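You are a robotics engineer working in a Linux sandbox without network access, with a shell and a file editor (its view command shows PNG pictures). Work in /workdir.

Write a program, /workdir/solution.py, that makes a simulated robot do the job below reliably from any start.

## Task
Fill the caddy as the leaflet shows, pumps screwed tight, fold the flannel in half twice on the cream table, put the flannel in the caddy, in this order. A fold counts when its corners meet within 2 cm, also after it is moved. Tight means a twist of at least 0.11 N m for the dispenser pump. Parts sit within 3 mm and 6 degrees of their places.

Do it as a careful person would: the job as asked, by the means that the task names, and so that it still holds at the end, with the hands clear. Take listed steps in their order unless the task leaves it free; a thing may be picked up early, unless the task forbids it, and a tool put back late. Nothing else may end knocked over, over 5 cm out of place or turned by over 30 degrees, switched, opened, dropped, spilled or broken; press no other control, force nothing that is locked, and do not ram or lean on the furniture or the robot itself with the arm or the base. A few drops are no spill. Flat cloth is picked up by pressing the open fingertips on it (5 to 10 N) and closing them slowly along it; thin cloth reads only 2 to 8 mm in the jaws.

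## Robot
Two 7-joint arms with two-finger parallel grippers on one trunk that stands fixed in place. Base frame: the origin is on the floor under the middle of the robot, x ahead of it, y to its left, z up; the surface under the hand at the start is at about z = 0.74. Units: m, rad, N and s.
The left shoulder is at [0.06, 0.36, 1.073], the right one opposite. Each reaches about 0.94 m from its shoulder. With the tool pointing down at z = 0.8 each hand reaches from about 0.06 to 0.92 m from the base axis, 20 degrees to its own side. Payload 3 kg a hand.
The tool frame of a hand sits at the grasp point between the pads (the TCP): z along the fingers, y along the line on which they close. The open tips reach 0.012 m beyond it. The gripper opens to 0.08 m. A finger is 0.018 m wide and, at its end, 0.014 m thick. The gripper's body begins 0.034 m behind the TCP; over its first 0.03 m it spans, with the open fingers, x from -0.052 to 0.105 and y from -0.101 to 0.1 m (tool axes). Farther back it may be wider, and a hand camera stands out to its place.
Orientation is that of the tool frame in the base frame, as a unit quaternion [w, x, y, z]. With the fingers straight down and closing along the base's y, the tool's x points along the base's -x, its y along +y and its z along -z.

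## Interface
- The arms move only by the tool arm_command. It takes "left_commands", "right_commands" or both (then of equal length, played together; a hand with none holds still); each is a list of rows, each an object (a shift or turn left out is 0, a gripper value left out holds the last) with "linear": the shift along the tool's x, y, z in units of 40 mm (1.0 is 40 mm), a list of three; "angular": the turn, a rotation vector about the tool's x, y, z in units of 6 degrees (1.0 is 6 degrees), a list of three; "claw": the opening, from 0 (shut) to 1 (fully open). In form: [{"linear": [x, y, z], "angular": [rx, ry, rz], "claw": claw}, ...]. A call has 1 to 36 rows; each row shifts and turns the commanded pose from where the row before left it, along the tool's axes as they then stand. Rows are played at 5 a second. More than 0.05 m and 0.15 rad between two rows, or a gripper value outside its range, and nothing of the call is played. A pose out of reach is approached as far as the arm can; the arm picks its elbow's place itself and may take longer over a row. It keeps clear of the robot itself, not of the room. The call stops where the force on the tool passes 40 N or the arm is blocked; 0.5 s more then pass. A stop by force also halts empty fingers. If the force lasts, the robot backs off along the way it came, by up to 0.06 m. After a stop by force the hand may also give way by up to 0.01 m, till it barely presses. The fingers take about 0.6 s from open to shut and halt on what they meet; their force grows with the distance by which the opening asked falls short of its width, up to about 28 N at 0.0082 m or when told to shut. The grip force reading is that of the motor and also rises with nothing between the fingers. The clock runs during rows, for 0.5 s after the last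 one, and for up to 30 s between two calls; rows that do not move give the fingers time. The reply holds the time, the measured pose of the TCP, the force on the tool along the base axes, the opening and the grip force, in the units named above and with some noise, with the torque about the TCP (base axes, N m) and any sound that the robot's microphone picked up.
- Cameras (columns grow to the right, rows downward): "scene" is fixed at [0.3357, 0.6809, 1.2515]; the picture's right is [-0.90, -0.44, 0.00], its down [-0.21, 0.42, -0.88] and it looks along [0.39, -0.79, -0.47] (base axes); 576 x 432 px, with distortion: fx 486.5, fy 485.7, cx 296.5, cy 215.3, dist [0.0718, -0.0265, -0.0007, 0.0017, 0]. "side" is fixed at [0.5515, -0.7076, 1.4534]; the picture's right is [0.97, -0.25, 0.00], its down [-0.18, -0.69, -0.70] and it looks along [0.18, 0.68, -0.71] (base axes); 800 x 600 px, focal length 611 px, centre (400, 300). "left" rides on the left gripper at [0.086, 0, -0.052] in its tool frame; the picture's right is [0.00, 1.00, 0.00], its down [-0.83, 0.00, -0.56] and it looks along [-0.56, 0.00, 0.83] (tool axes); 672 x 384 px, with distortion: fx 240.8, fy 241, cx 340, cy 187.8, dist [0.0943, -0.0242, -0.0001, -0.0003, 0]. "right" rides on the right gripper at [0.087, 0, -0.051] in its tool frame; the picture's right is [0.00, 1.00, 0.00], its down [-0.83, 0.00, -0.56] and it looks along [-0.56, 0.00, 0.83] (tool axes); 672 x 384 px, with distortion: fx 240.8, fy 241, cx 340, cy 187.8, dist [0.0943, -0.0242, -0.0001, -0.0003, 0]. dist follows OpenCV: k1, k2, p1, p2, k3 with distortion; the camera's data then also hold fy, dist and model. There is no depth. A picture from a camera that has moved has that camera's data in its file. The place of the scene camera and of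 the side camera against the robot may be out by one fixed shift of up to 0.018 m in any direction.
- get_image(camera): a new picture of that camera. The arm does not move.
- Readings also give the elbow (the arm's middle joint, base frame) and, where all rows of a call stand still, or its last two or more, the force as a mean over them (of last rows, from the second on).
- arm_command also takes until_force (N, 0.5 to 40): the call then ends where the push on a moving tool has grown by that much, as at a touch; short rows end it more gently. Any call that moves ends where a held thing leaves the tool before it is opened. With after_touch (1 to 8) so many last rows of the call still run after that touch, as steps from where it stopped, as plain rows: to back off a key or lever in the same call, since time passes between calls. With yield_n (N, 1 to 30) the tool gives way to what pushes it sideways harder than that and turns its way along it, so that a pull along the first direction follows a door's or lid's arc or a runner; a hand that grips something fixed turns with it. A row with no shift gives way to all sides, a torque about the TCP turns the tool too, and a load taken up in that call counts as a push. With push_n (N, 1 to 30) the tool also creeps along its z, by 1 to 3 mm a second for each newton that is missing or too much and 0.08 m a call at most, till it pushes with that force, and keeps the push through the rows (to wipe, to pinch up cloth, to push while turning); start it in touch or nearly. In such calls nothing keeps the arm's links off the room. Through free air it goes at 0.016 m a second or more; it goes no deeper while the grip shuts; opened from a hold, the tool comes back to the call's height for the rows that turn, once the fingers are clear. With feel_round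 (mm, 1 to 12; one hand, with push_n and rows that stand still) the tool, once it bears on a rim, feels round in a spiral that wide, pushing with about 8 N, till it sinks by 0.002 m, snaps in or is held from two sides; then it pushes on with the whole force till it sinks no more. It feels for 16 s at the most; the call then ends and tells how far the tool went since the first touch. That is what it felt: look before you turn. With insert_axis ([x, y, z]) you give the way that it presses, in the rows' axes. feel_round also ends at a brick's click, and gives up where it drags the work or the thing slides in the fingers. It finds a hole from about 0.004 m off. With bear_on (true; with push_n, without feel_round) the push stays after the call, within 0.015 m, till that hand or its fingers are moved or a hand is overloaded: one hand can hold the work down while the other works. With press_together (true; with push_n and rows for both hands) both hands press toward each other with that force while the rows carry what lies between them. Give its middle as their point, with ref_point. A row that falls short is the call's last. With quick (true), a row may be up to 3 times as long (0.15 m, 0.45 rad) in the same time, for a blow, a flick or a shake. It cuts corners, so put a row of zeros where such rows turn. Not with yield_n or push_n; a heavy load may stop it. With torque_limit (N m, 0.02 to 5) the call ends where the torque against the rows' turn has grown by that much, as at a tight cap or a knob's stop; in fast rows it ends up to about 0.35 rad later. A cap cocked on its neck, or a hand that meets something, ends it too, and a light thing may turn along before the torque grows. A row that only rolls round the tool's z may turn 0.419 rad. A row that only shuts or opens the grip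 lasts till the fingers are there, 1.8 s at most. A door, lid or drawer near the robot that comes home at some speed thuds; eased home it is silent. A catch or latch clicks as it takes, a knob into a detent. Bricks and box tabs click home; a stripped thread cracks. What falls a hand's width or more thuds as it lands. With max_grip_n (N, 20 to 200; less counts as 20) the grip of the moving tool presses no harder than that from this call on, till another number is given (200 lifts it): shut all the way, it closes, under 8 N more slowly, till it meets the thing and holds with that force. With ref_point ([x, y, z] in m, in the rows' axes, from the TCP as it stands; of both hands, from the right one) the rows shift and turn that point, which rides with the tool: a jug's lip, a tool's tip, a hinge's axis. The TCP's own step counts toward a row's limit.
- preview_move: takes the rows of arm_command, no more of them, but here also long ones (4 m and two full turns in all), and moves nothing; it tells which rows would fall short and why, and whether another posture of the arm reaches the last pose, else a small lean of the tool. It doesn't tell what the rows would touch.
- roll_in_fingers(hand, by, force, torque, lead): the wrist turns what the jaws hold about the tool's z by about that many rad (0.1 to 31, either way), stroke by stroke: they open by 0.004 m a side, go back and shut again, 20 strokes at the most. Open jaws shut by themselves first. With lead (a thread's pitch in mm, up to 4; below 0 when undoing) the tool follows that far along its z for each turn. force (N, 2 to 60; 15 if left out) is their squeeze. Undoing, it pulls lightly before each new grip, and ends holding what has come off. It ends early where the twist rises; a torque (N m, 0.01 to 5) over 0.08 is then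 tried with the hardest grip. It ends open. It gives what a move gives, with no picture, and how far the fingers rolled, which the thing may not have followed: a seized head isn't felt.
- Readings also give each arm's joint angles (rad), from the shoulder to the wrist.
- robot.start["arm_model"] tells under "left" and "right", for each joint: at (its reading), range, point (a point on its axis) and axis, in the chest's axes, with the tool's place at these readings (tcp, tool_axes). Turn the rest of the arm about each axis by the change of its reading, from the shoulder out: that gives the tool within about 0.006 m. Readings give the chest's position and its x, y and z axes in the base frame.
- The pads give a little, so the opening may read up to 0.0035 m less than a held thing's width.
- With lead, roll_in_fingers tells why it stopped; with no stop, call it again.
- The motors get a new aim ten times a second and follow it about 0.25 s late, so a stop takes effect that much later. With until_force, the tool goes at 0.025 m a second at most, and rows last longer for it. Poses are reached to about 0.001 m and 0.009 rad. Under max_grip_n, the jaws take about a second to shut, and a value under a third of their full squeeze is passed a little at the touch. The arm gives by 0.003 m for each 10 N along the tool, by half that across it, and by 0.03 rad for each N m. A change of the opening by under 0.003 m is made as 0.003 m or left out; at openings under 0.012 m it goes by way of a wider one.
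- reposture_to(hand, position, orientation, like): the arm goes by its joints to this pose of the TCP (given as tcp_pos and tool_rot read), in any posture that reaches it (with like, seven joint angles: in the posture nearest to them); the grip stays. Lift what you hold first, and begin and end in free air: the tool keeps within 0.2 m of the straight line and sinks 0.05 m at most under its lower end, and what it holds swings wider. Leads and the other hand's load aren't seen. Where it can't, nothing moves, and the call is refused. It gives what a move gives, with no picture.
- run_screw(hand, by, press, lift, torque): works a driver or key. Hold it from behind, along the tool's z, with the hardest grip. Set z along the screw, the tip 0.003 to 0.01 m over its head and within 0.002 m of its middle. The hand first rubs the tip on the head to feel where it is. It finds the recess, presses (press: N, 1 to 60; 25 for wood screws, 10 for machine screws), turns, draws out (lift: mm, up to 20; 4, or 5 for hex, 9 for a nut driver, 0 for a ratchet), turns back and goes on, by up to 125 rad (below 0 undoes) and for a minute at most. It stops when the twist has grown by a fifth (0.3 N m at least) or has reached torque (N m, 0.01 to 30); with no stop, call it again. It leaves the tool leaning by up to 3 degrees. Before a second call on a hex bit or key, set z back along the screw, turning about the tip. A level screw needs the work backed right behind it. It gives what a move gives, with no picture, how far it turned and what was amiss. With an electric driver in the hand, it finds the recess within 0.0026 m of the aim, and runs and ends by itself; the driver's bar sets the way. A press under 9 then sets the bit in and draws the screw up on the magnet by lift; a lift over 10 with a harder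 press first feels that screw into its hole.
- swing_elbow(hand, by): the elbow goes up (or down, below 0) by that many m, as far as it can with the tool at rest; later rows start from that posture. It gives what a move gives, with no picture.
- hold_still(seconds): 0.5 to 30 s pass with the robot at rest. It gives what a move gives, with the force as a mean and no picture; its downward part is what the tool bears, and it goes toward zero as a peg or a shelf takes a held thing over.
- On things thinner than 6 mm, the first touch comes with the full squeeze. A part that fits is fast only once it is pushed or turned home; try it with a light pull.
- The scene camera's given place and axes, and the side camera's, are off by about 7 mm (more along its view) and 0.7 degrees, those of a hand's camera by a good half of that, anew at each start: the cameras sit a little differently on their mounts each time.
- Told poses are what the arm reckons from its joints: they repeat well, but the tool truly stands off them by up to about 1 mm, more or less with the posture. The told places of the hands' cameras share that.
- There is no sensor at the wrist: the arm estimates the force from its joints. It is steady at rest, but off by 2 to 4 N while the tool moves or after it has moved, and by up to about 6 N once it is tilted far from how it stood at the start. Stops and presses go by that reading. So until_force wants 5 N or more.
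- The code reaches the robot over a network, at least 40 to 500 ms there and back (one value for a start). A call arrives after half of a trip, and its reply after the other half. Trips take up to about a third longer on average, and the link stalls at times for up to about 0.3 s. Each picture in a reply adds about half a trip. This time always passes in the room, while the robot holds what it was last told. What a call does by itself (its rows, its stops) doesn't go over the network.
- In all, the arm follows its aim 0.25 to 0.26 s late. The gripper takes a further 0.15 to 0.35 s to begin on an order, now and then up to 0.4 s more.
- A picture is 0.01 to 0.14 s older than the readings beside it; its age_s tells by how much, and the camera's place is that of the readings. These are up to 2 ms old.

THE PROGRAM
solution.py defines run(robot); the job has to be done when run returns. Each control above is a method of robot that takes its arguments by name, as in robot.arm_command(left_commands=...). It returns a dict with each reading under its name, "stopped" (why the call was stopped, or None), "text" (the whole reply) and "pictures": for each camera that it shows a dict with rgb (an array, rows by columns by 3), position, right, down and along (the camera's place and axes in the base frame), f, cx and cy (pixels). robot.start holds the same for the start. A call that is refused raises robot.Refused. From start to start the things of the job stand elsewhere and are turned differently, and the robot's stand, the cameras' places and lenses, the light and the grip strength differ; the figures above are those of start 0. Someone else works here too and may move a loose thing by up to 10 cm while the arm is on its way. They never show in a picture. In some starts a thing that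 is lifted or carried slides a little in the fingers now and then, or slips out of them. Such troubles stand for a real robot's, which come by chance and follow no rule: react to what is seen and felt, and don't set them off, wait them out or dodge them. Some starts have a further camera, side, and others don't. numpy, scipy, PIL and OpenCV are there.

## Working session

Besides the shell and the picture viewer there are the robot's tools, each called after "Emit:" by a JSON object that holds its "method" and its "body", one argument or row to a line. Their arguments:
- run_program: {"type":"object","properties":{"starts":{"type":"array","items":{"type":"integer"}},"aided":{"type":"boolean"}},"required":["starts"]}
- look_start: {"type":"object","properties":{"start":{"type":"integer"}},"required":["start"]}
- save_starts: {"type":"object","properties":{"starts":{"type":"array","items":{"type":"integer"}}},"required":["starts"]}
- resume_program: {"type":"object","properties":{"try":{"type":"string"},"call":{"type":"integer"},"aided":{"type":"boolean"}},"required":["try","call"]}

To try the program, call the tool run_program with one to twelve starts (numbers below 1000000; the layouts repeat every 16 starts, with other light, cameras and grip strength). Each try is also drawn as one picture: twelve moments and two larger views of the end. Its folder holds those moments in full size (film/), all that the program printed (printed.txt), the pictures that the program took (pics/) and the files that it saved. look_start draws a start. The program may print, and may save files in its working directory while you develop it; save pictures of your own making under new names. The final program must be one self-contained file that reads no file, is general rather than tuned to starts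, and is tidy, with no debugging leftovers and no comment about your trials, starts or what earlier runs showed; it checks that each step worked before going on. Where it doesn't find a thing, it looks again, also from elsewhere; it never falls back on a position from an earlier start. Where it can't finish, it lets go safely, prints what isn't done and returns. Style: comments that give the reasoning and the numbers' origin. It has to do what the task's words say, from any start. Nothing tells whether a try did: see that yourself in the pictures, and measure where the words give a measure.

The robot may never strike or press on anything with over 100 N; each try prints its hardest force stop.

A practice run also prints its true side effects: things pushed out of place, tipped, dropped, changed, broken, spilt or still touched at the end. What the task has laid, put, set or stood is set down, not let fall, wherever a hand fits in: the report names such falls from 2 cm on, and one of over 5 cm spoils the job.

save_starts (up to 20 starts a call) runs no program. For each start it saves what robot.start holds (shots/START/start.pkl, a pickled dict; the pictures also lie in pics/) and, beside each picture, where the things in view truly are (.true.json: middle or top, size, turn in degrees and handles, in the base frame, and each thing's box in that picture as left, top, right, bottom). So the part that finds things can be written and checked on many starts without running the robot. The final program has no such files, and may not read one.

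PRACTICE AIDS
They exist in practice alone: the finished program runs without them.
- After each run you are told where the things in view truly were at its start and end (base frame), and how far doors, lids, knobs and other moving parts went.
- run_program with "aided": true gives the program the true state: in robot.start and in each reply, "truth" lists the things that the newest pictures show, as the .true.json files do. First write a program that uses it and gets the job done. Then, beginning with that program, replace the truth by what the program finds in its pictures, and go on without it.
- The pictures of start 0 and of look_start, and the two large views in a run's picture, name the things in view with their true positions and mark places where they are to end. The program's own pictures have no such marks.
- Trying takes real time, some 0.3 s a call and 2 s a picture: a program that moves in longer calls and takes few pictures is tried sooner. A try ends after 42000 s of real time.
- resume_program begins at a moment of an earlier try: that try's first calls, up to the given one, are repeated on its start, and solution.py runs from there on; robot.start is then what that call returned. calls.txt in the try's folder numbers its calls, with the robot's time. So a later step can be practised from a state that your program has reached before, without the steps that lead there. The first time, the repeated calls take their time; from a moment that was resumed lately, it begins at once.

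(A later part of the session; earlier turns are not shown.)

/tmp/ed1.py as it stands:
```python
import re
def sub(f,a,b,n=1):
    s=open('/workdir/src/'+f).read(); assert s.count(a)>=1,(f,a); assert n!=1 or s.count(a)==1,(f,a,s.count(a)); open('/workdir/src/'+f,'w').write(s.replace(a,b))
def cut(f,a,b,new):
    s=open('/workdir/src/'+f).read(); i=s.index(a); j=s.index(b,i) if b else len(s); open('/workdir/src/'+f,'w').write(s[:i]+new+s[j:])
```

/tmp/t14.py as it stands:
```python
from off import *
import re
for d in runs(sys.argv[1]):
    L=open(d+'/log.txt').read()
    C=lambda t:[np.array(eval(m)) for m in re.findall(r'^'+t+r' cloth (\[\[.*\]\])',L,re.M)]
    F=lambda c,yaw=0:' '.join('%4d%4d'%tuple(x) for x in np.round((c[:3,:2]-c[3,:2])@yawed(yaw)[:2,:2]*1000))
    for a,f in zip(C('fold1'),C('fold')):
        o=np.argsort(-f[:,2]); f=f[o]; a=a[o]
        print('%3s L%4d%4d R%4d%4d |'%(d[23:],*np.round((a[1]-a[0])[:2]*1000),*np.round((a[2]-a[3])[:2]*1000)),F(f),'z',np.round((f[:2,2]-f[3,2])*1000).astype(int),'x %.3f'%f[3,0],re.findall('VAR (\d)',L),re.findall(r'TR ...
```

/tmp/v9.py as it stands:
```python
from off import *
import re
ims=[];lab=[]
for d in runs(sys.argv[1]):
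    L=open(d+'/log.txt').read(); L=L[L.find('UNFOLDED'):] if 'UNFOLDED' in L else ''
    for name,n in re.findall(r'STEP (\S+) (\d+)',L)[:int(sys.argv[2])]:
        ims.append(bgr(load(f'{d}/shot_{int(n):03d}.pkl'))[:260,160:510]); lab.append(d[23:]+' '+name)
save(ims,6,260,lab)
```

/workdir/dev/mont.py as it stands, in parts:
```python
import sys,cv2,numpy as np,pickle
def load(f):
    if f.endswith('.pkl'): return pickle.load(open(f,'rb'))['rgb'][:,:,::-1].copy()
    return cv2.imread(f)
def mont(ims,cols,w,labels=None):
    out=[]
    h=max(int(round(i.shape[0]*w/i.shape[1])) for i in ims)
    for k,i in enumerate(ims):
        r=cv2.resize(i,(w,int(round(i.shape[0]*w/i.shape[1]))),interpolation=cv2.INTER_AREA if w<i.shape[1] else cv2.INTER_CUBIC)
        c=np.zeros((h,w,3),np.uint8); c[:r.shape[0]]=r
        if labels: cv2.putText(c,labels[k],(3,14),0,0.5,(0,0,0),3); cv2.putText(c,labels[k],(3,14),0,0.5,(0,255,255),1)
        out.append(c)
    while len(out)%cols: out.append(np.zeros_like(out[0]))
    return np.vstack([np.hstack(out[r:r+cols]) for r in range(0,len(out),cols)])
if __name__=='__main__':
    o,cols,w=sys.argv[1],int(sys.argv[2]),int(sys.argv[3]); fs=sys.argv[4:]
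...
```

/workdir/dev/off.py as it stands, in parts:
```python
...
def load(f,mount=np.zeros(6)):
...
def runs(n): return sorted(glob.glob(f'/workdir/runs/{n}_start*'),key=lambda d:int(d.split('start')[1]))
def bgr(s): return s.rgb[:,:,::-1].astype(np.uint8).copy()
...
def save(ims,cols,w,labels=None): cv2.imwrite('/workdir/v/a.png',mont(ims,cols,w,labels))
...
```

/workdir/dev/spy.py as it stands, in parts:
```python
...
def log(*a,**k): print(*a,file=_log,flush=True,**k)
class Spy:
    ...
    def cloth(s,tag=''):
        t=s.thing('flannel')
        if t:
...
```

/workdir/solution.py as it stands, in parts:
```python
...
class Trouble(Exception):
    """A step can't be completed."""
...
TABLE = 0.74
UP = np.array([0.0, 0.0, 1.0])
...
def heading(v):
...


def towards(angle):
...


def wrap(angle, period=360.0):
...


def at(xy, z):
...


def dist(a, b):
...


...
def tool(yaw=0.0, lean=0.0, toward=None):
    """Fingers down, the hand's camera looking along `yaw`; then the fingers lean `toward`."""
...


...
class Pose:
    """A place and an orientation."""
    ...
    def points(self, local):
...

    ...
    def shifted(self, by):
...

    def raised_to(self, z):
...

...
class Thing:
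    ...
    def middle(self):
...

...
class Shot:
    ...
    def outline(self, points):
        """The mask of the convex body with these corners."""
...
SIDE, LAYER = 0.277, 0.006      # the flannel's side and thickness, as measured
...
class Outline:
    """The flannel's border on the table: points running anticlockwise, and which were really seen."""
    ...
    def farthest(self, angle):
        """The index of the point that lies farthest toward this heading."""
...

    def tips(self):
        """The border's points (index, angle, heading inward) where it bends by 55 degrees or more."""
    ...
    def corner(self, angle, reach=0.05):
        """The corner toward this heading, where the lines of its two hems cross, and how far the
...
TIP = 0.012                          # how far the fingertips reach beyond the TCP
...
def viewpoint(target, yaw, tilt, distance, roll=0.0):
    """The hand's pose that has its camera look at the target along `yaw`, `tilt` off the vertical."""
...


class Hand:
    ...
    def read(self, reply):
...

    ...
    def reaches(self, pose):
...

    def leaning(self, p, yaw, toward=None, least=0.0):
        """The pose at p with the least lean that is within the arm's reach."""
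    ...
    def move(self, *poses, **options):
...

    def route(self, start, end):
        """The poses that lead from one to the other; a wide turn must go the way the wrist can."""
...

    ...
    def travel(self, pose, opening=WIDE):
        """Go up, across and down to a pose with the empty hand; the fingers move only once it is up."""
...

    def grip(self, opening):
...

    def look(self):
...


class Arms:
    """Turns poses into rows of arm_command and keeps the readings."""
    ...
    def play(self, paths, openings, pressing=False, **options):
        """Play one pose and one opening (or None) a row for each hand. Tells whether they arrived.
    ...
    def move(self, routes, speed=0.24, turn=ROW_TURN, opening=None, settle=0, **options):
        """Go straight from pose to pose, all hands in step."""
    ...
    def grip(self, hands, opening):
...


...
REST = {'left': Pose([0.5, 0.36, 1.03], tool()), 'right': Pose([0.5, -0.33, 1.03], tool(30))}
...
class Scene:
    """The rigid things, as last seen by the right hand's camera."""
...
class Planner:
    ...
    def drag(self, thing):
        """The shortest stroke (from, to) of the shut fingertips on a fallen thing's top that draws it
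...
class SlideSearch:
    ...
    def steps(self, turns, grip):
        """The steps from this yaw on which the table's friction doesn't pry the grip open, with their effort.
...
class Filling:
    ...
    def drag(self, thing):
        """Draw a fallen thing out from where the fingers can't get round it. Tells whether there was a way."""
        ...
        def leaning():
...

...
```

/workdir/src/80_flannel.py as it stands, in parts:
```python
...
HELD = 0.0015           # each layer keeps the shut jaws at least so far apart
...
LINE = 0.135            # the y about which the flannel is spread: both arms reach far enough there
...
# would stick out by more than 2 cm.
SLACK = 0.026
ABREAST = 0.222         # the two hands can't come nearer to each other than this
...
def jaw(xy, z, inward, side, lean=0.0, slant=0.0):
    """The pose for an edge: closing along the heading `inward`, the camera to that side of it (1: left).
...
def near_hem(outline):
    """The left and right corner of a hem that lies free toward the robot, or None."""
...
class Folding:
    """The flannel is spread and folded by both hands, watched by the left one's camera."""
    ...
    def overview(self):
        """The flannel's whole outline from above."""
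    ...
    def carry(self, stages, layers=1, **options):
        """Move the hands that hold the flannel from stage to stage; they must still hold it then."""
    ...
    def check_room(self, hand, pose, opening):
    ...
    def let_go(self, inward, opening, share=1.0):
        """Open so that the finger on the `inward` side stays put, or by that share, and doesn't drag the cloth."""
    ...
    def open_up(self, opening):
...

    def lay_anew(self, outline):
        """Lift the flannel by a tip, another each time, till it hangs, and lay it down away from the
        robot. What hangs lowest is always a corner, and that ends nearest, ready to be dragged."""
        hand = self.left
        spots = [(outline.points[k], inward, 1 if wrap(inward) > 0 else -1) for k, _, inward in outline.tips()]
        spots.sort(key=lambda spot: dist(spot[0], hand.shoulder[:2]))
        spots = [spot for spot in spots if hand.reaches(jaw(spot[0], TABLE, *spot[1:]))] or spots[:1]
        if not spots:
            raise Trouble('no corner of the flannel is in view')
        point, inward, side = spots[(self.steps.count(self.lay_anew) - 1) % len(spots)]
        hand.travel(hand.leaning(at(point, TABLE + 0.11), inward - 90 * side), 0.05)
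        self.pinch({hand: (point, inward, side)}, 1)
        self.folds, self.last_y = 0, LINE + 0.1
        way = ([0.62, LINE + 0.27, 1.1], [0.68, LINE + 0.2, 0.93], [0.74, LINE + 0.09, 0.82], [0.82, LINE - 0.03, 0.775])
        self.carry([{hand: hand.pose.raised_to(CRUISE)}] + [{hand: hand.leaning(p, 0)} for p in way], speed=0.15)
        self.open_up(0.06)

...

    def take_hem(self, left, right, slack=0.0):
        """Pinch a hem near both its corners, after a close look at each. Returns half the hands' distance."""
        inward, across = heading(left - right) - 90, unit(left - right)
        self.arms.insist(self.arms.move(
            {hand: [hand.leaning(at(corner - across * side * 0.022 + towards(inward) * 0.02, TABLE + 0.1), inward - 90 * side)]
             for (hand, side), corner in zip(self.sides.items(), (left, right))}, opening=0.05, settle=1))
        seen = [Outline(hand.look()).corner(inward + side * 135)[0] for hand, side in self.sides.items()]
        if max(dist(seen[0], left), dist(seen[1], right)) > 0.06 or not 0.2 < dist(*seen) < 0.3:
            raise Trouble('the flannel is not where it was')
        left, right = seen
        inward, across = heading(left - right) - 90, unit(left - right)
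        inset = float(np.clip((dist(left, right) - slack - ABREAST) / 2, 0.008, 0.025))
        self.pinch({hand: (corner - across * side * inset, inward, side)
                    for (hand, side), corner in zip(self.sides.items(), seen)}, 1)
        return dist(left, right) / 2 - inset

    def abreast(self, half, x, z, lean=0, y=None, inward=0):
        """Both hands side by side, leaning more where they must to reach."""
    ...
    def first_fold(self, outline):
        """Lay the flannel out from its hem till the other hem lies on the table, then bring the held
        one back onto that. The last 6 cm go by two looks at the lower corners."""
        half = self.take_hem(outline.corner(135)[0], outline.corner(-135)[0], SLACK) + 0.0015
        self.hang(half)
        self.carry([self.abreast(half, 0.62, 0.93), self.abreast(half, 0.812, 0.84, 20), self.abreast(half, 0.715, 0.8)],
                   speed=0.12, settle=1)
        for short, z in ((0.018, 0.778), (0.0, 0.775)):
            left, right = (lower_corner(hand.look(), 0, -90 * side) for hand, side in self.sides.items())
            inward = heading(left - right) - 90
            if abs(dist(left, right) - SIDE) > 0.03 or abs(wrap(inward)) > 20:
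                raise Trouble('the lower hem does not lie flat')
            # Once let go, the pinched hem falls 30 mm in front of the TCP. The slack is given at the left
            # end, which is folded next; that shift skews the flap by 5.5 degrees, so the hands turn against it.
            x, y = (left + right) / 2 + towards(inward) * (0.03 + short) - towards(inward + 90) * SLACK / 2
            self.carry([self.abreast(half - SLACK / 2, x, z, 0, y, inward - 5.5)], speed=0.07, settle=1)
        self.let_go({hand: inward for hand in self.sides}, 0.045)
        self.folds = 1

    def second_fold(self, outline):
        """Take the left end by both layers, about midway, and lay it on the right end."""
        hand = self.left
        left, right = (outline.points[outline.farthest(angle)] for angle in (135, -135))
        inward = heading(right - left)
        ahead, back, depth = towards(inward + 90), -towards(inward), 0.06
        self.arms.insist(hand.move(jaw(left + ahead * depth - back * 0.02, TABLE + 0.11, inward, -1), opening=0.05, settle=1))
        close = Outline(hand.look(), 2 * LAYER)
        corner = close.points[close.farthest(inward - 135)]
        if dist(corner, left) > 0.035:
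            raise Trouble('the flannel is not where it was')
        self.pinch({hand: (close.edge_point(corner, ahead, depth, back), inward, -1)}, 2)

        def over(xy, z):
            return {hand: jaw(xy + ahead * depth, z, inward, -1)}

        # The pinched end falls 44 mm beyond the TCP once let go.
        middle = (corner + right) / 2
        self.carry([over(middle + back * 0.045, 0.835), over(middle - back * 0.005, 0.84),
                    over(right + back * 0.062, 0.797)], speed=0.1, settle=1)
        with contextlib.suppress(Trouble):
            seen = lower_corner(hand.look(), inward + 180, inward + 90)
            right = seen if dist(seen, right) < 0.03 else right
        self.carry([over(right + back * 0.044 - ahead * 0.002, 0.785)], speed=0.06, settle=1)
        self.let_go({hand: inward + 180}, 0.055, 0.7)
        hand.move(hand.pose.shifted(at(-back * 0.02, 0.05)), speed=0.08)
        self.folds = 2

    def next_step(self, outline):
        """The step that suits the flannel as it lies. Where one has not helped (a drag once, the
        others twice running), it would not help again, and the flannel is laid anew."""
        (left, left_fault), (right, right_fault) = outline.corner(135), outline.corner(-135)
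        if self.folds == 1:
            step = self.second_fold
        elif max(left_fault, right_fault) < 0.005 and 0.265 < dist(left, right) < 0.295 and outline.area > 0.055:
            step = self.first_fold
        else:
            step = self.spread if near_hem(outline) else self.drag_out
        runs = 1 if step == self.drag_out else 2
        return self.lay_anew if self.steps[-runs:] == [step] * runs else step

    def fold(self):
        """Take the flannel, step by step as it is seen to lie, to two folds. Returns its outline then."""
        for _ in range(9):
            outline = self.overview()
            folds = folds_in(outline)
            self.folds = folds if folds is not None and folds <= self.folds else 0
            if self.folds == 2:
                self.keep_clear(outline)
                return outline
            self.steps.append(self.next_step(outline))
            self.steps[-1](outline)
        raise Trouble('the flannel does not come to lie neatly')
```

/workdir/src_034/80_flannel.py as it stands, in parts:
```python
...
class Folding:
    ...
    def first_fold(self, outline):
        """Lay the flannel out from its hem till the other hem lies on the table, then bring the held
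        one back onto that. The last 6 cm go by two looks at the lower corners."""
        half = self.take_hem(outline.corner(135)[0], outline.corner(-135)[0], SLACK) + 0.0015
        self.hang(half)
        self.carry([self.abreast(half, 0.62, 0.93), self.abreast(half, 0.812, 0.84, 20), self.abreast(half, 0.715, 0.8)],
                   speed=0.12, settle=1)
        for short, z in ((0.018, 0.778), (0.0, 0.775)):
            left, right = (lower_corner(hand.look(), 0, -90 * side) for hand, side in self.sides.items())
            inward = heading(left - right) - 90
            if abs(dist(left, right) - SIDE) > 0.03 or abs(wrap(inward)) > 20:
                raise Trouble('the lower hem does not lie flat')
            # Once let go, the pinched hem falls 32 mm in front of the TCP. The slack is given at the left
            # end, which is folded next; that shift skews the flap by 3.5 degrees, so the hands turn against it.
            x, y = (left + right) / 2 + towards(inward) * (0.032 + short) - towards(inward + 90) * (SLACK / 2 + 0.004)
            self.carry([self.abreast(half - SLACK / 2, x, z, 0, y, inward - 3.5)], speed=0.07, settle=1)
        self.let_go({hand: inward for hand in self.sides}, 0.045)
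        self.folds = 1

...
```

```bash
cd /workdir; ./py /tmp/t14.py 040; cat > /tmp/v11.py <<'E'
from off import *
ims=[];lab=[]
for d in runs(sys.argv[1]):
    for t in sys.argv[2:]:
        s=load(f'{d}/shot_{t}.pkl'); im=bgr(s)
        ims.append(im[::-1,::-1][140:250,250:420]); lab.append(d[23:]+' '+t)
save(ims,4,420,lab)
E
./py /tmp/v11.py 040 a_25
```

```text
  0 L  -1 -24 R  -6   5 |   -5  -3   -5  -3   -7   4 z [20 12] x 0.606 ['0'] [('0.019', '0.0023')]
  4 L  -3 -31 R  -4   3 |   -2   4    1   7   -5   2 z [23 13] x 0.607 ['1'] [('0.019', '0.0042')]
  5 L  -2 -25 R  -7   4 |   -5   0   -6   4   -8   3 z [25 12] x 0.611 ['2'] [('0.019', '0.0035')]
 16 L  -5 -32 R   0   1 |   -3  10   -3  19    0   0 z [19 12] x 0.606 ['1'] [('0.019', '0.0038')]
 20 L   3 -29 R   4   4 |   -7  16    4  11    2   3 z [23 13] x 0.603 ['2'] [('0.019', '0.004')]
 21 L  -2 -33 R   8  -1 |   -1   0    3   0    6  -3 z [23 12] x 0.604 ['0'] [('0.019', '0.0043')]
 32 L  -4 -33 R  -3  -1 |    8  -1    0   4   -5  -2 z [29 12] x 0.608 ['2'] [('0.019', '0.0023')]
 36 L  -8 -34 R   1   1 |   -4  10   -4  22    0   0 z [23 12] x 0.601 ['0'] [('0.019', '0.0032')]
 37 L  -3 -28 R  -5   4 |   -1  -2    4  -5   -7   2 z [24 12] x 0.609 ['1'] [('0.019', '0.0036')]
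 48 L   4 -26 R  -2   4 |   -6   8    3   8   -2   3 z [20 13] x 0.609 ['0'] [('0.019', '0.0'), ('0.016', '0.0049')]
 52 L  -1 -37 R   4   3 |   -6   3    1   6    3   0 z [22 13] x 0.605 ['1'] [('0.019', '0.0036')]
 53 L  -4 -28 R  -3   1 |   -1  -3   -2   4   -4  -1 z [22 12] x 0.611 ['2'] [('0.019', '0.0036')]/tmp/t14.py:9: SyntaxWarning: invalid escape sequence '\d'
  print('%3s L%4d%4d R%4d%4d |'%(d[23:],*np.round((a[1]-a[0])[:2]*1000),*np.round((a[2]-a[3])[:2]*1000)),F(f),'z',np.round((f[:2,2]-f[3,2])*1000).astype(int),'x %.3f'%f[3,0],re.findall('VAR (\d)',L),re.findall(r'TRY (\S+) \[.*\] (\S+)',L))
```

View /workdir/v/a.png

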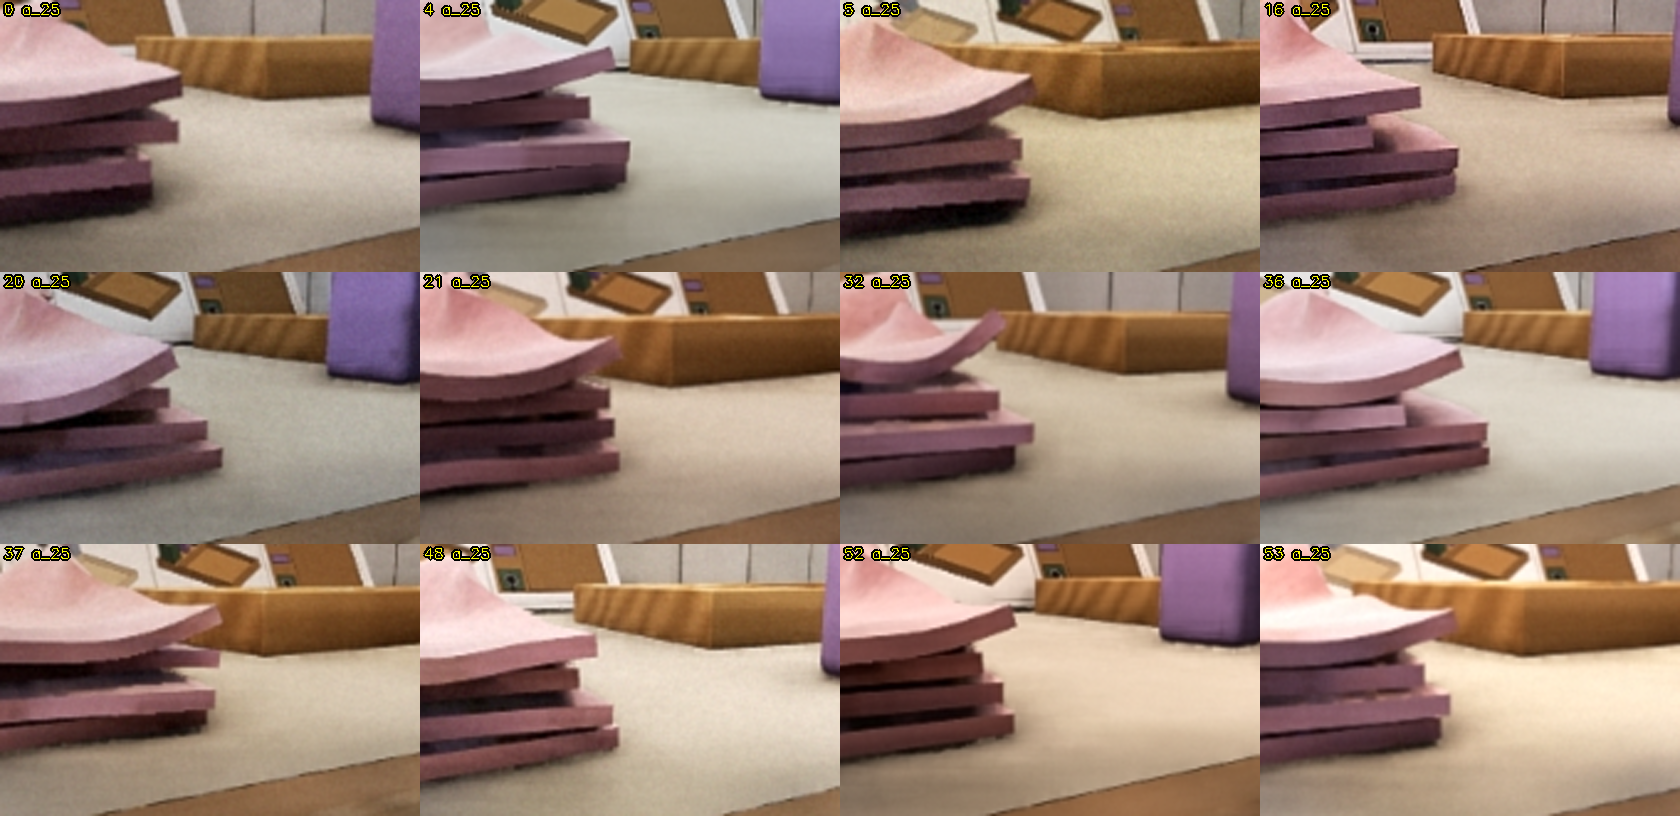

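```bash
cd /workdir; ./py /tmp/v9.py 040 2 2>/dev/null; for d in runs/040_start*; do echo $d $(grep -a -c . $d/log.txt) $(sed -n '/UNFOLDED/,$p' $d/log.txt | grep -a -E 'STEP|Trouble:' | cut -c1-50 | tr '\n' ';'); done; cat src/60_scene.py | sed -n 1,80p
```

```text
runs/040_start0 71 STEP drag_out 27;<run_path>.Trouble: an arm fell short of its aim;
runs/040_start16 81 STEP drag_out 27;STEP lay_anew 29;STEP drag_out 30;<run_path>.Trouble: stopped in row 26 (left hand):;
runs/040_start20 64 STEP drag_out 27;<run_path>.Trouble: the flannel is not where it wa;
runs/040_start21 77 STEP drag_out 28;STEP lay_anew 31;STEP drag_out 32;<run_path>.Trouble: the flannel is not between the;
runs/040_start32 78 STEP drag_out 27;STEP lay_anew 29;<run_path>.Trouble: an arm fell short of its aim;
runs/040_start36 59 <run_path>.Trouble: the flannel is not between the;
runs/040_start37 100 STEP drag_out 27;STEP lay_anew 29;STEP drag_out 30;STEP spread 32;STEP drag_out 35;STEP spread 37;<run_path>.Trouble: an arm fell short of its aim;
runs/040_start4 81 STEP drag_out 27;STEP lay_anew 29;STEP drag_out 30;<run_path>.Trouble: stopped in row 16 (left hand):;
runs/040_start48 72 STEP drag_out 27;<run_path>.Trouble: an arm fell short of its aim;
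runs/040_start5 64 STEP drag_out 27;<run_path>.Trouble: the flannel is not where it wa;
runs/040_start52 78 STEP drag_out 27;STEP lay_anew 29;STEP drag_out 30;<run_path>.Trouble: the flannel is not between the;
runs/040_start53 79 STEP drag_out 27;STEP lay_anew 29;<run_path>.Trouble: an arm fell short of its aim;
# ---------------------------------------------------------------------------------------------
# Keeping track of the caddy and its parts
# ---------------------------------------------------------------------------------------------
# Spots to look at when a thing's place is unknown; together they cover what the right hand reaches.
SEARCH = [(0.66, -0.08), (0.66, -0.27), (0.66, -0.46), (0.82, -0.25), (0.8, -0.48), (0.78, 0.05)]
LEAFLET_X = 0.95      # the leaflet, printed in the parts' colours, stands farther off than this
ON_END, ON_SIDE, ON_FACE = np.eye(3), rotation([0, math.pi / 2, 0]), rotation([math.pi / 2, 0, 0])
# How each may rest on a flat top. A fallen pump rolls on its collar till the spout touches.
ATTITUDES = {SOAP: (ON_END, ON_SIDE, ON_FACE), WASH: (ON_END, ON_SIDE), LOTION: (ON_END, ON_SIDE), HOLDER: (ON_END,),
             PUMP: (ON_SIDE @ yawed(27), ON_SIDE @ yawed(153))}
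REST = {'left': Pose([0.5, 0.36, 1.03], tool()), 'right': Pose([0.5, -0.33, 1.03], tool(30))}


def upside_down(body):
    return Pose(UP * body.size[2], ON_FACE @ ON_FACE)


class Scene:
    """The rigid things, as last seen by the right hand's camera."""

    def __init__(self, hand):
        self.hand = hand
        self.things = [Thing(body) for body in (CADDY, SOAP, WASH, LOTION, HOLDER, PUMP, PUMP)]
        self.caddy, self.soap, self.wash, self.lotion, self.holder, *self.pumps = self.things
        self.home = None        # where the caddy stood before the robot moved it
        self.load = []          # what has been put in the caddy
        self.heaps = []         # the flannel, as something to keep clear of

    def known(self, *but):
        return [thing for thing in self.things if thing.pose is not None and thing not in but]

    def loose(self):
        return self.known(*self.load)

    def riders(self):
        """The caddy and all that stands in it."""
        return [thing for thing in self.known() if self.caddy.under(thing.middle)]

    def shift_caddy(self, pose):
        shift = pose @ self.caddy.pose.inverse()
        for thing in self.riders():
            thing.pose = pose if thing is self.caddy else shift @ thing.pose

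    def room(self, points, *but):
        """How near these points come to the table or to a thing on it."""
        middle = points.mean(0)
        return min([points[:, 2].min() - TABLE] + [thing.gap(points) for thing in self.known(*but) + self.heaps
                                                   if dist(middle[:2], thing.middle[:2]) < 0.35])

    def view(self, xy, yaw, distance=0.3):
        """Look at a spot from 30 degrees off the vertical: from straight above, gloss hides colours."""
        for tilt in range(30, 60, 5):
            pose = self.hand.overhead(viewpoint(at(xy, TABLE + 0.04), self.hand.outward(xy) + yaw, tilt, distance))
            if dist(pose.points(EYE)[:2], xy) < (distance + 0.03) * math.sin(math.radians(tilt)):
                break
        self.hand.travel(pose)
        return self.hand.look()

    def best_fit(self, thing, starts, shots, freedoms=(ON_TABLE,)):
        """Take the best of the poses to which these starts lead, if edges and colour bear it out."""
        others, best = self.known(thing), (0.0, None)
        for start, ways in itertools.product(starts, freedoms):
            pose, share = align(thing.body, start, shots, others, ways=ways)
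            colour = agreement(thing.body, pose, shots, others)
            # A fit that is free to tilt always does a little better, so it has to do clearly better.
            score = share + colour - 0.15 * (ways == ANY_WAY)
            # Gloss may hide most of the colour of a thing whose edges show just where it is known to be.
            expected = thing.pose is not None and dist(thing.middle, pose.points(thing.body.middle)) < 0.008
            if (share > 0.5 and colour > 0.4 or expected and share > 0.75 and colour > 0.0) and score > best[0]:
                best = score, pose
        thing.pose = best[1] or thing.pose
        return best[1] is not None

    def confirm(self, thing, shots):
        """Whether the thing is still about where it was; its pose is refined."""
        return self.best_fit(thing, [thing.pose], shots)

    def spot(self, thing, shots):
        """Search these pictures for the thing. A part seen before may have fallen and lean on something."""
        body, others = thing.body, self.known(thing)
```

View /workdir/v/a.png

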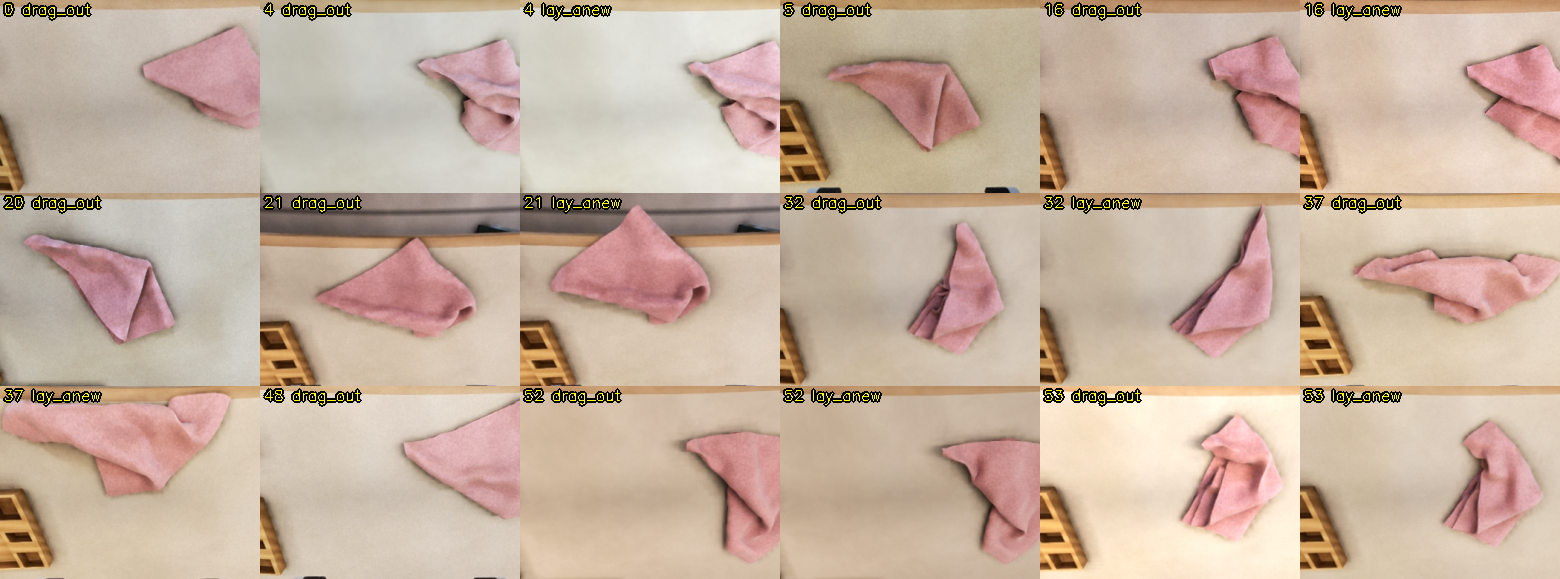

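```bash
cd /workdir; cp -r src src_040; cat > /tmp/e1.py <<'E'
exec(open('/tmp/ed1.py').read())
f='80_flannel.py'
sub(f,'SLACK = 0.026','SLACK = 0.023')
sub(f,'''            # Once let go, the pinched hem falls 30 mm in front of the TCP. The slack is given at the left
            # end, which is folded next; that shift skews the flap by 5.5 degrees, so the hands turn against it.
            x, y = (left + right) / 2 + towards(inward) * (0.03 + short) - towards(inward + 90) * SLACK / 2
            self.carry([self.abreast(half - SLACK / 2, x, z, 0, y, inward - 5.5)], speed=0.07, settle=1)''',
'''            # Once let go, the pinched hem falls 32 mm in front of the TCP. The slack is given at the left
            # end, which is folded next; that shift skews the flap by 6.6 degrees, so the hands turn against it.
            x, y = (left + right) / 2 + towards(inward) * (0.032 + short) - towards(inward + 90) * (SLACK / 2 + 0.001)
            self.carry([self.abreast(half - SLACK / 2, x, z, 0, y, inward - 6.6)], speed=0.07, settle=1)''')
sub(f,'falls 44 mm beyond','falls 42 mm beyond')
sub(f,'right + back * 0.044 - ahead * 0.002','right + back * 0.042 - ahead * 0.005')
cut(f,'    def lay_anew(self','    def take_hem(','''    def tip_grips(self, outline, inset):
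        """The tips that the left hand reaches: their angle, their place, and the pose that has the
        fingertips on the table, `inset` from the tip and closing across it."""
        grips = []
        for k, angle, inward in outline.tips():
            tip, yaw = outline.points[k], heading(outline.middle - outline.points[k]) + 6
            poses = [Pose(at(tip + towards(inward) * inset, TABLE + TIP + slant * 1e-4), tool(yaw + turn, slant, yaw))
                     for slant in range(0, 31, 5) for turn in (0, 180)]
            grips += [(angle, tip, pose) for pose in poses if self.left.reaches(pose)][:1]
        if not grips:
            raise Trouble('no corner of the flannel is within reach')
        return grips

    def nip(self, tip, pose, heights):
        """Press the open fingertips on the flannel and close them slowly along it, at one height over
        the table after the other, till they hold some of it."""
        hand = self.left
        self.check_room(hand, pose, 0.04)
        hand.travel(pose.raised_to(TABLE + 0.09), 0.04)
        if np.linalg.norm(Outline(hand.look(), LAYER * 2 ** self.folds).points - tip, axis=1).min() > 0.012:
            raise Trouble('the flannel is not where it was')
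        for height in heights:
            hand.move(pose.shifted(UP * (height + 0.024)), opening=0.04, settle=2)
            # One layer takes up to 8 N with the tips 1.5 mm over the table; on a thicker spot they stop higher.
            hand.move(pose.shifted(UP * height), speed=0.04, settle=1, pressing=True, until_force=13)
            pressed, self.holders = hand.aim, [hand]
            # Rows that move a hair keep their 0.2 s, so the fingers close along the cloth in 1.2 s.
            if not self.arms.play({hand: [pressed.shifted(UP * 0.0003 * (k % 2)) for k in range(8)]},
                                  [*np.linspace(0.04, 0.0, 7)[1:], None, None], pressing=True):
                hand.grip(0.0)
            hand.move(pressed.shifted(UP * 0.012), speed=0.08, settle=1)
            if hand.width > HELD:
                return
        raise Trouble('the flannel is not between the fingers')

    def drag_out(self, outline):
        """Take a heap by its sharpest near corner and drag that along the table's edge, past the
        middle. The cloth trails out behind it, with a hem toward the robot."""
        hand = self.left
        _, tip, pose = min(self.tip_grips(outline, 0.023), key=lambda grip: grip[0] + 400 * grip[1][0])
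        self.nip(tip, pose, [0.0015])
        way = ((max(tip[0] - 0.022, 0.645), tip[1] - 0.005, -30), (0.645, LINE + 0.195, 30),
               (0.645, LINE + 0.09, 80), (0.66, LINE - 0.11, 100))
        self.folds, self.last_y = 0, LINE
        self.carry([{hand: hand.leaning([x, y, TABLE + 0.025], yaw)} for x, y, yaw in way], speed=0.15)
        self.open_up(0.06)

    def lay_anew(self, outline):
        """Lift the flannel by a tip till it hangs free, so that its folds fall out, and lay it down from
        the far left to the near right. If the tip was a corner, a hem then lies toward the robot."""
        hand = self.left
        if self.folds == 2:
            # Fingertips that sink only 5 mm into the loose corners catch the top layer alone.
            _, tip, pose = min(self.tip_grips(outline, 0.04), key=lambda grip: grip[1].sum())
            self.nip(tip, pose, [0.019, 0.016, 0.013])
        else:
            # What hangs lowest is always a corner and ends on the far left; the other tips get their turns too.
            grips = sorted(self.tip_grips(outline, 0.023), key=lambda grip: -grip[1].sum())
            _, tip, pose = grips[self.steps[-3:-1].count(self.lay_anew) // 2 * self.steps.count(self.lay_anew) % len(grips)]
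            self.nip(tip, pose, [0.0015])
        self.folds, self.last_y = 0, LINE
        # The camera's side of the hand leads, so that the cloth doesn't trail over it.
        lifted = hand.leaning(at(hand.pose.xy, 1.0), heading(-hand.pose.R[:, 0]))
        way = [hand.leaning(p, 60) for p in ([0.78, LINE + 0.22, 1.16], [0.78, LINE + 0.135, 0.98],
                                             [0.72, LINE, 0.83], [0.65, LINE - 0.115, TABLE + 0.025])]
        self.carry([{hand: pose} for pose in [lifted, *hand.route(lifted, way[0])]], speed=0.15, settle=2)
        self.carry([{hand: pose} for pose in way[1:]], speed=0.15)
        self.open_up(0.06)

''')
cut(f,'    def next_step(self','    def fold(self','''    def next_step(self, outline):
        """The step that suits the flannel as it lies. Where one has not helped twice running, it would
        not help again, and the flannel is laid anew. Only the first heap is worth a drag."""
        (left, left_fault), (right, right_fault) = outline.corner(135), outline.corner(-135)
        if self.folds:
            step = self.second_fold if self.folds == 1 else self.lay_anew
        elif max(left_fault, right_fault) < 0.005 and 0.265 < dist(left, right) < 0.295 and outline.area > 0.055:
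            step = self.first_fold
        elif near_hem(outline):
            step = self.spread
        else:
            step = self.lay_anew if self.steps else self.drag_out
        return self.lay_anew if self.steps[-2:] == [step] * 2 else step

''')
E
python3 /tmp/e1.py; cat > dev/e24.py <<'E'
# ---- level views and unfolding from a resumed state (before the last move of the second fold)
def gaps(c): return np.round(sorted(np.linalg.norm((c[i]-c[j])[:2])*1000 for i in range(4) for j in range(i))).astype(int).tolist()
def resumed(robot,src):
    globals()['S']=Spy(robot); st=dict(robot.start); st.setdefault('arm_model',pickle.load(open('/workdir/shots/4/start.pkl','rb'))['arm_model']); st.setdefault('chest position',[0,0,1.073]); S.start=st
    A=Arms(S); M=pickle.load(open('/workdir/runs/%s/mounts.pkl'%src,'rb'))
    for h in A.hands: h.mount=M[h.name]
    pickle.dump(M,open('mounts.pkl','wb'))
    return A
def J(tag): log(tag,S.last['left_joint angles'],S.last['right_joint angles'])
def run(robot):
    A=resumed(robot,'035_start20'); F=Folding(A,Scene(A.right)); F.folds=2; F.last_y=0.07; hand=A.left
    try:
        inward=heading(-hand.pose.R[:,0])-90; ahead,back=towards(inward+90),-towards(inward); right=np.array([0.5945,0.0075])
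        hand.move(jaw(right+back*0.044+ahead*0.058,0.785,inward,-1),speed=0.06,settle=1); F.let_go({hand: inward + 180}, 0.055, 0.7); hand.move(hand.pose.shifted(at(-back * 0.02, 0.05)), speed=0.08)
        o=F.overview(); J('over'); S.cloth('fold'); inward=wrap(o.yaw,90); corner=o.points[o.farthest(inward-135)]; log('CORNER a',corner.round(4).tolist(),round(inward,1))
        p=viewpoint(at(corner,TABLE+0.015),inward-32,90,0.15)
        hand.travel(p); J('left low'); S.tag='a_l'; hand.look()
        o=F.overview(); J('over'); hand.travel(REST['left']); J('rest')
        A.right.travel(p); J('right low'); S.tag='a_r'; A.right.look()
        o=F.overview(); J('over'); S.cloth('fold')
        for i in range(3):
            F.steps.append(F.lay_anew); F.lay_anew(o); S.tag='laid%d'%i; o=F.overview(); S.cloth('laid'); J('over'); log('NEXT',F.next_step(o).__name__)
    except Exception as e: log(traceback.format_exc()); print('EXC',str(e)[:80])
E
cat src/[0-9]*.py dev/spy.py dev/e24.py > solution.py; python3 -m py_compile solution.py; ls runs | tail -3
```

```text
040_start5
040_start52
040_start53
```

Emit:
{"method": "resume_program", "body": {
  "try": "035_start20",
  "call": 74,
  "aided": true
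}}

```text
start 20: the program ran to its end; ended at 240 s after 38 calls; force stops 0; side effects: none; picture: runs/041_start20/film.png
truly, at the start (base frame, m): caddy middle [0.851, -0.329, 0.755], turned -92.0 degrees; hand wash bottle middle [0.633, -0.181, 0.789], turned -79.0 degrees; hand lotion bottle middle [0.636, -0.295, 0.789], turned -102.0 degrees; soap bar middle [0.705, -0.157, 0.771], turned 8.0 degrees; dispenser pump middle [0.639, -0.427, 0.805], turned -108.0 degrees; dispenser pump middle [0.62, -0.484, 0.805], turned -108.0 degrees; flannel middle [0.765, 0.273, 0.761], its own corners [[0.864, 0.296, 0.744], [0.808, 0.173, 0.743], [0.818, 0.22, 0.769], [0.692, 0.39, 0.743]], 31% lying open; cream table top [0.915, -0.02, 0.74], turned -90.0 degrees; caddy top [0.85, -0.36, 0.746], turned -92.0 degrees; pump holder middle [0.636, -0.457, 0.777], turned -108.0 degrees
truly, at the end (base frame, m): caddy middle [0.851, -0.329, 0.755], turned -92.0 degrees; hand wash bottle middle [0.633, -0.181, 0.789], turned -79.0 degrees; hand lotion bottle middle [0.636, -0.295, 0.789], turned -102.0 degrees; soap bar middle [0.705, -0.157, 0.771], turned 8.0 degrees; dispenser pump middle [0.639, -0.427, 0.805], turned -108.0 degrees; dispenser pump middle [0.62, -0.484, 0.805], turned -108.0 degrees; flannel middle [0.728, 0.182, 0.754], its own corners [[0.833, 0.336, 0.745], [0.742, 0.182, 0.743], [0.634, 0.002, 0.767], [0.75, 0.175, 0.743]], 43% lying open; cream table top [0.915, -0.02, 0.74], turned -90.0 degrees; caddy top [0.85, -0.36, 0.746], turned -92.0 degrees; pump holder middle [0.636, -0.457, 0.777], turned -108.0 degrees
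EXC the flannel is not where it was
```

```bash
cd /workdir; cat runs/041_start20/log.txt | cut -c1-200; cat > /tmp/v12.py <<'E'
from off import *
d=runs(sys.argv[1])[0]; fs=sorted(glob.glob(d+'/shot_*.pkl'),key=os.path.getmtime)
save([bgr(load(f))[::-1,::-1] for f in fs],3,560,[f.split('shot_')[1] for f in fs])
E
./py /tmp/v12.py 041
```

```text
#5 shot 001 left
over [0.962, 0.476, -0.613, 1.637, 0.302, 1.124, 0.269] [0.41, -0.284, -0.335, 2.475, -0.117, 0.941, -0.363]
fold cloth [[0.605, 0.028, 0.774], [0.597, 0.012, 0.759], [0.596, 0.005, 0.749], [0.595, 0.005, 0.743]] open 0.27 top 0.787 #5 t=151.0
CORNER a [0.5953, 0.0088] -4.5
left low [-0.972, 1.723, 1.171, 2.271, -2.854, 0.775, 1.203] [0.412, -0.284, -0.333, 2.475, -0.115, 0.941, -0.363]
#7 shot a_l left
#9 shot 003 left
over [-0.545, 1.138, 1.545, 1.587, -1.141, 1.536, 1.026] [0.41, -0.284, -0.335, 2.475, -0.115, 0.941, -0.363]
rest [-1.595, 1.302, 1.932, 2.374, -1.126, 1.616, 0.838] [0.41, -0.284, -0.335, 2.475, -0.117, 0.941, -0.365]
right low [-1.597, 1.302, 1.932, 2.375, -1.126, 1.616, 0.838] [1.665, 1.051, -0.866, 1.868, -0.426, 0.637, 2.077]
#12 shot a_r right
#14 shot 005 left
over [-0.532, 1.147, 1.545, 1.566, -1.147, 1.552, 1.023] [2.466, 0.358, -2.424, 2.47, 0.284, 0.97, -0.682]
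fold cloth [[0.605, 0.028, 0.774], [0.597, 0.012, 0.759], [0.596, 0.005, 0.749], [0.595, 0.005, 0.743]] open 0.27 top 0.787 #14 t=174.6
#16 shot 006 left
#25 shot laid0 left
laid cloth [[0.637, -0.002, 0.753], [0.742, 0.131, 0.743], [0.828, 0.34, 0.743], [0.682, 0.154, 0.743]] open 0.45 top 0.774 #25 t=205.5
over [-0.667, 0.801, 1.325, 1.721, -0.813, 1.292, 0.84] [2.332, 0.405, -2.295, 2.464, 0.358, 0.986, -0.73]
NEXT lay_anew
#27 shot 008 left
#36 shot laid1 left
laid cloth [[0.833, 0.336, 0.745], [0.742, 0.182, 0.743], [0.634, 0.002, 0.767], [0.75, 0.175, 0.743]] open 0.43 top 0.775 #36 t=236.1
over [-0.667, 0.796, 1.321, 1.721, -0.813, 1.292, 0.846] [2.328, 0.407, -2.29, 2.463, 0.361, 0.986, -0.731]
NEXT lay_anew
#38 shot 010 left
Traceback (most recent call last):
  File "solution.py", line 2208, in run
    F.steps.append(F.lay_anew); F.lay_anew(o); S.tag='laid%d'%i; o=F.overview(); S.cloth('laid'); J('over'); log('NEXT',F.next_step(o).__name__)
                                ~~~~~~~~~~^^^
  File "solution.py", line 1859, in lay_anew
    self.nip(tip, pose, [0.0015])
    ~~~~~~~~^^^^^^^^^^^^^^^^^^^^^
  File "solution.py", line 1820, in nip
    raise Trouble('the flannel is not where it was')
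<run_path>.Trouble: the flannel is not where it was
```

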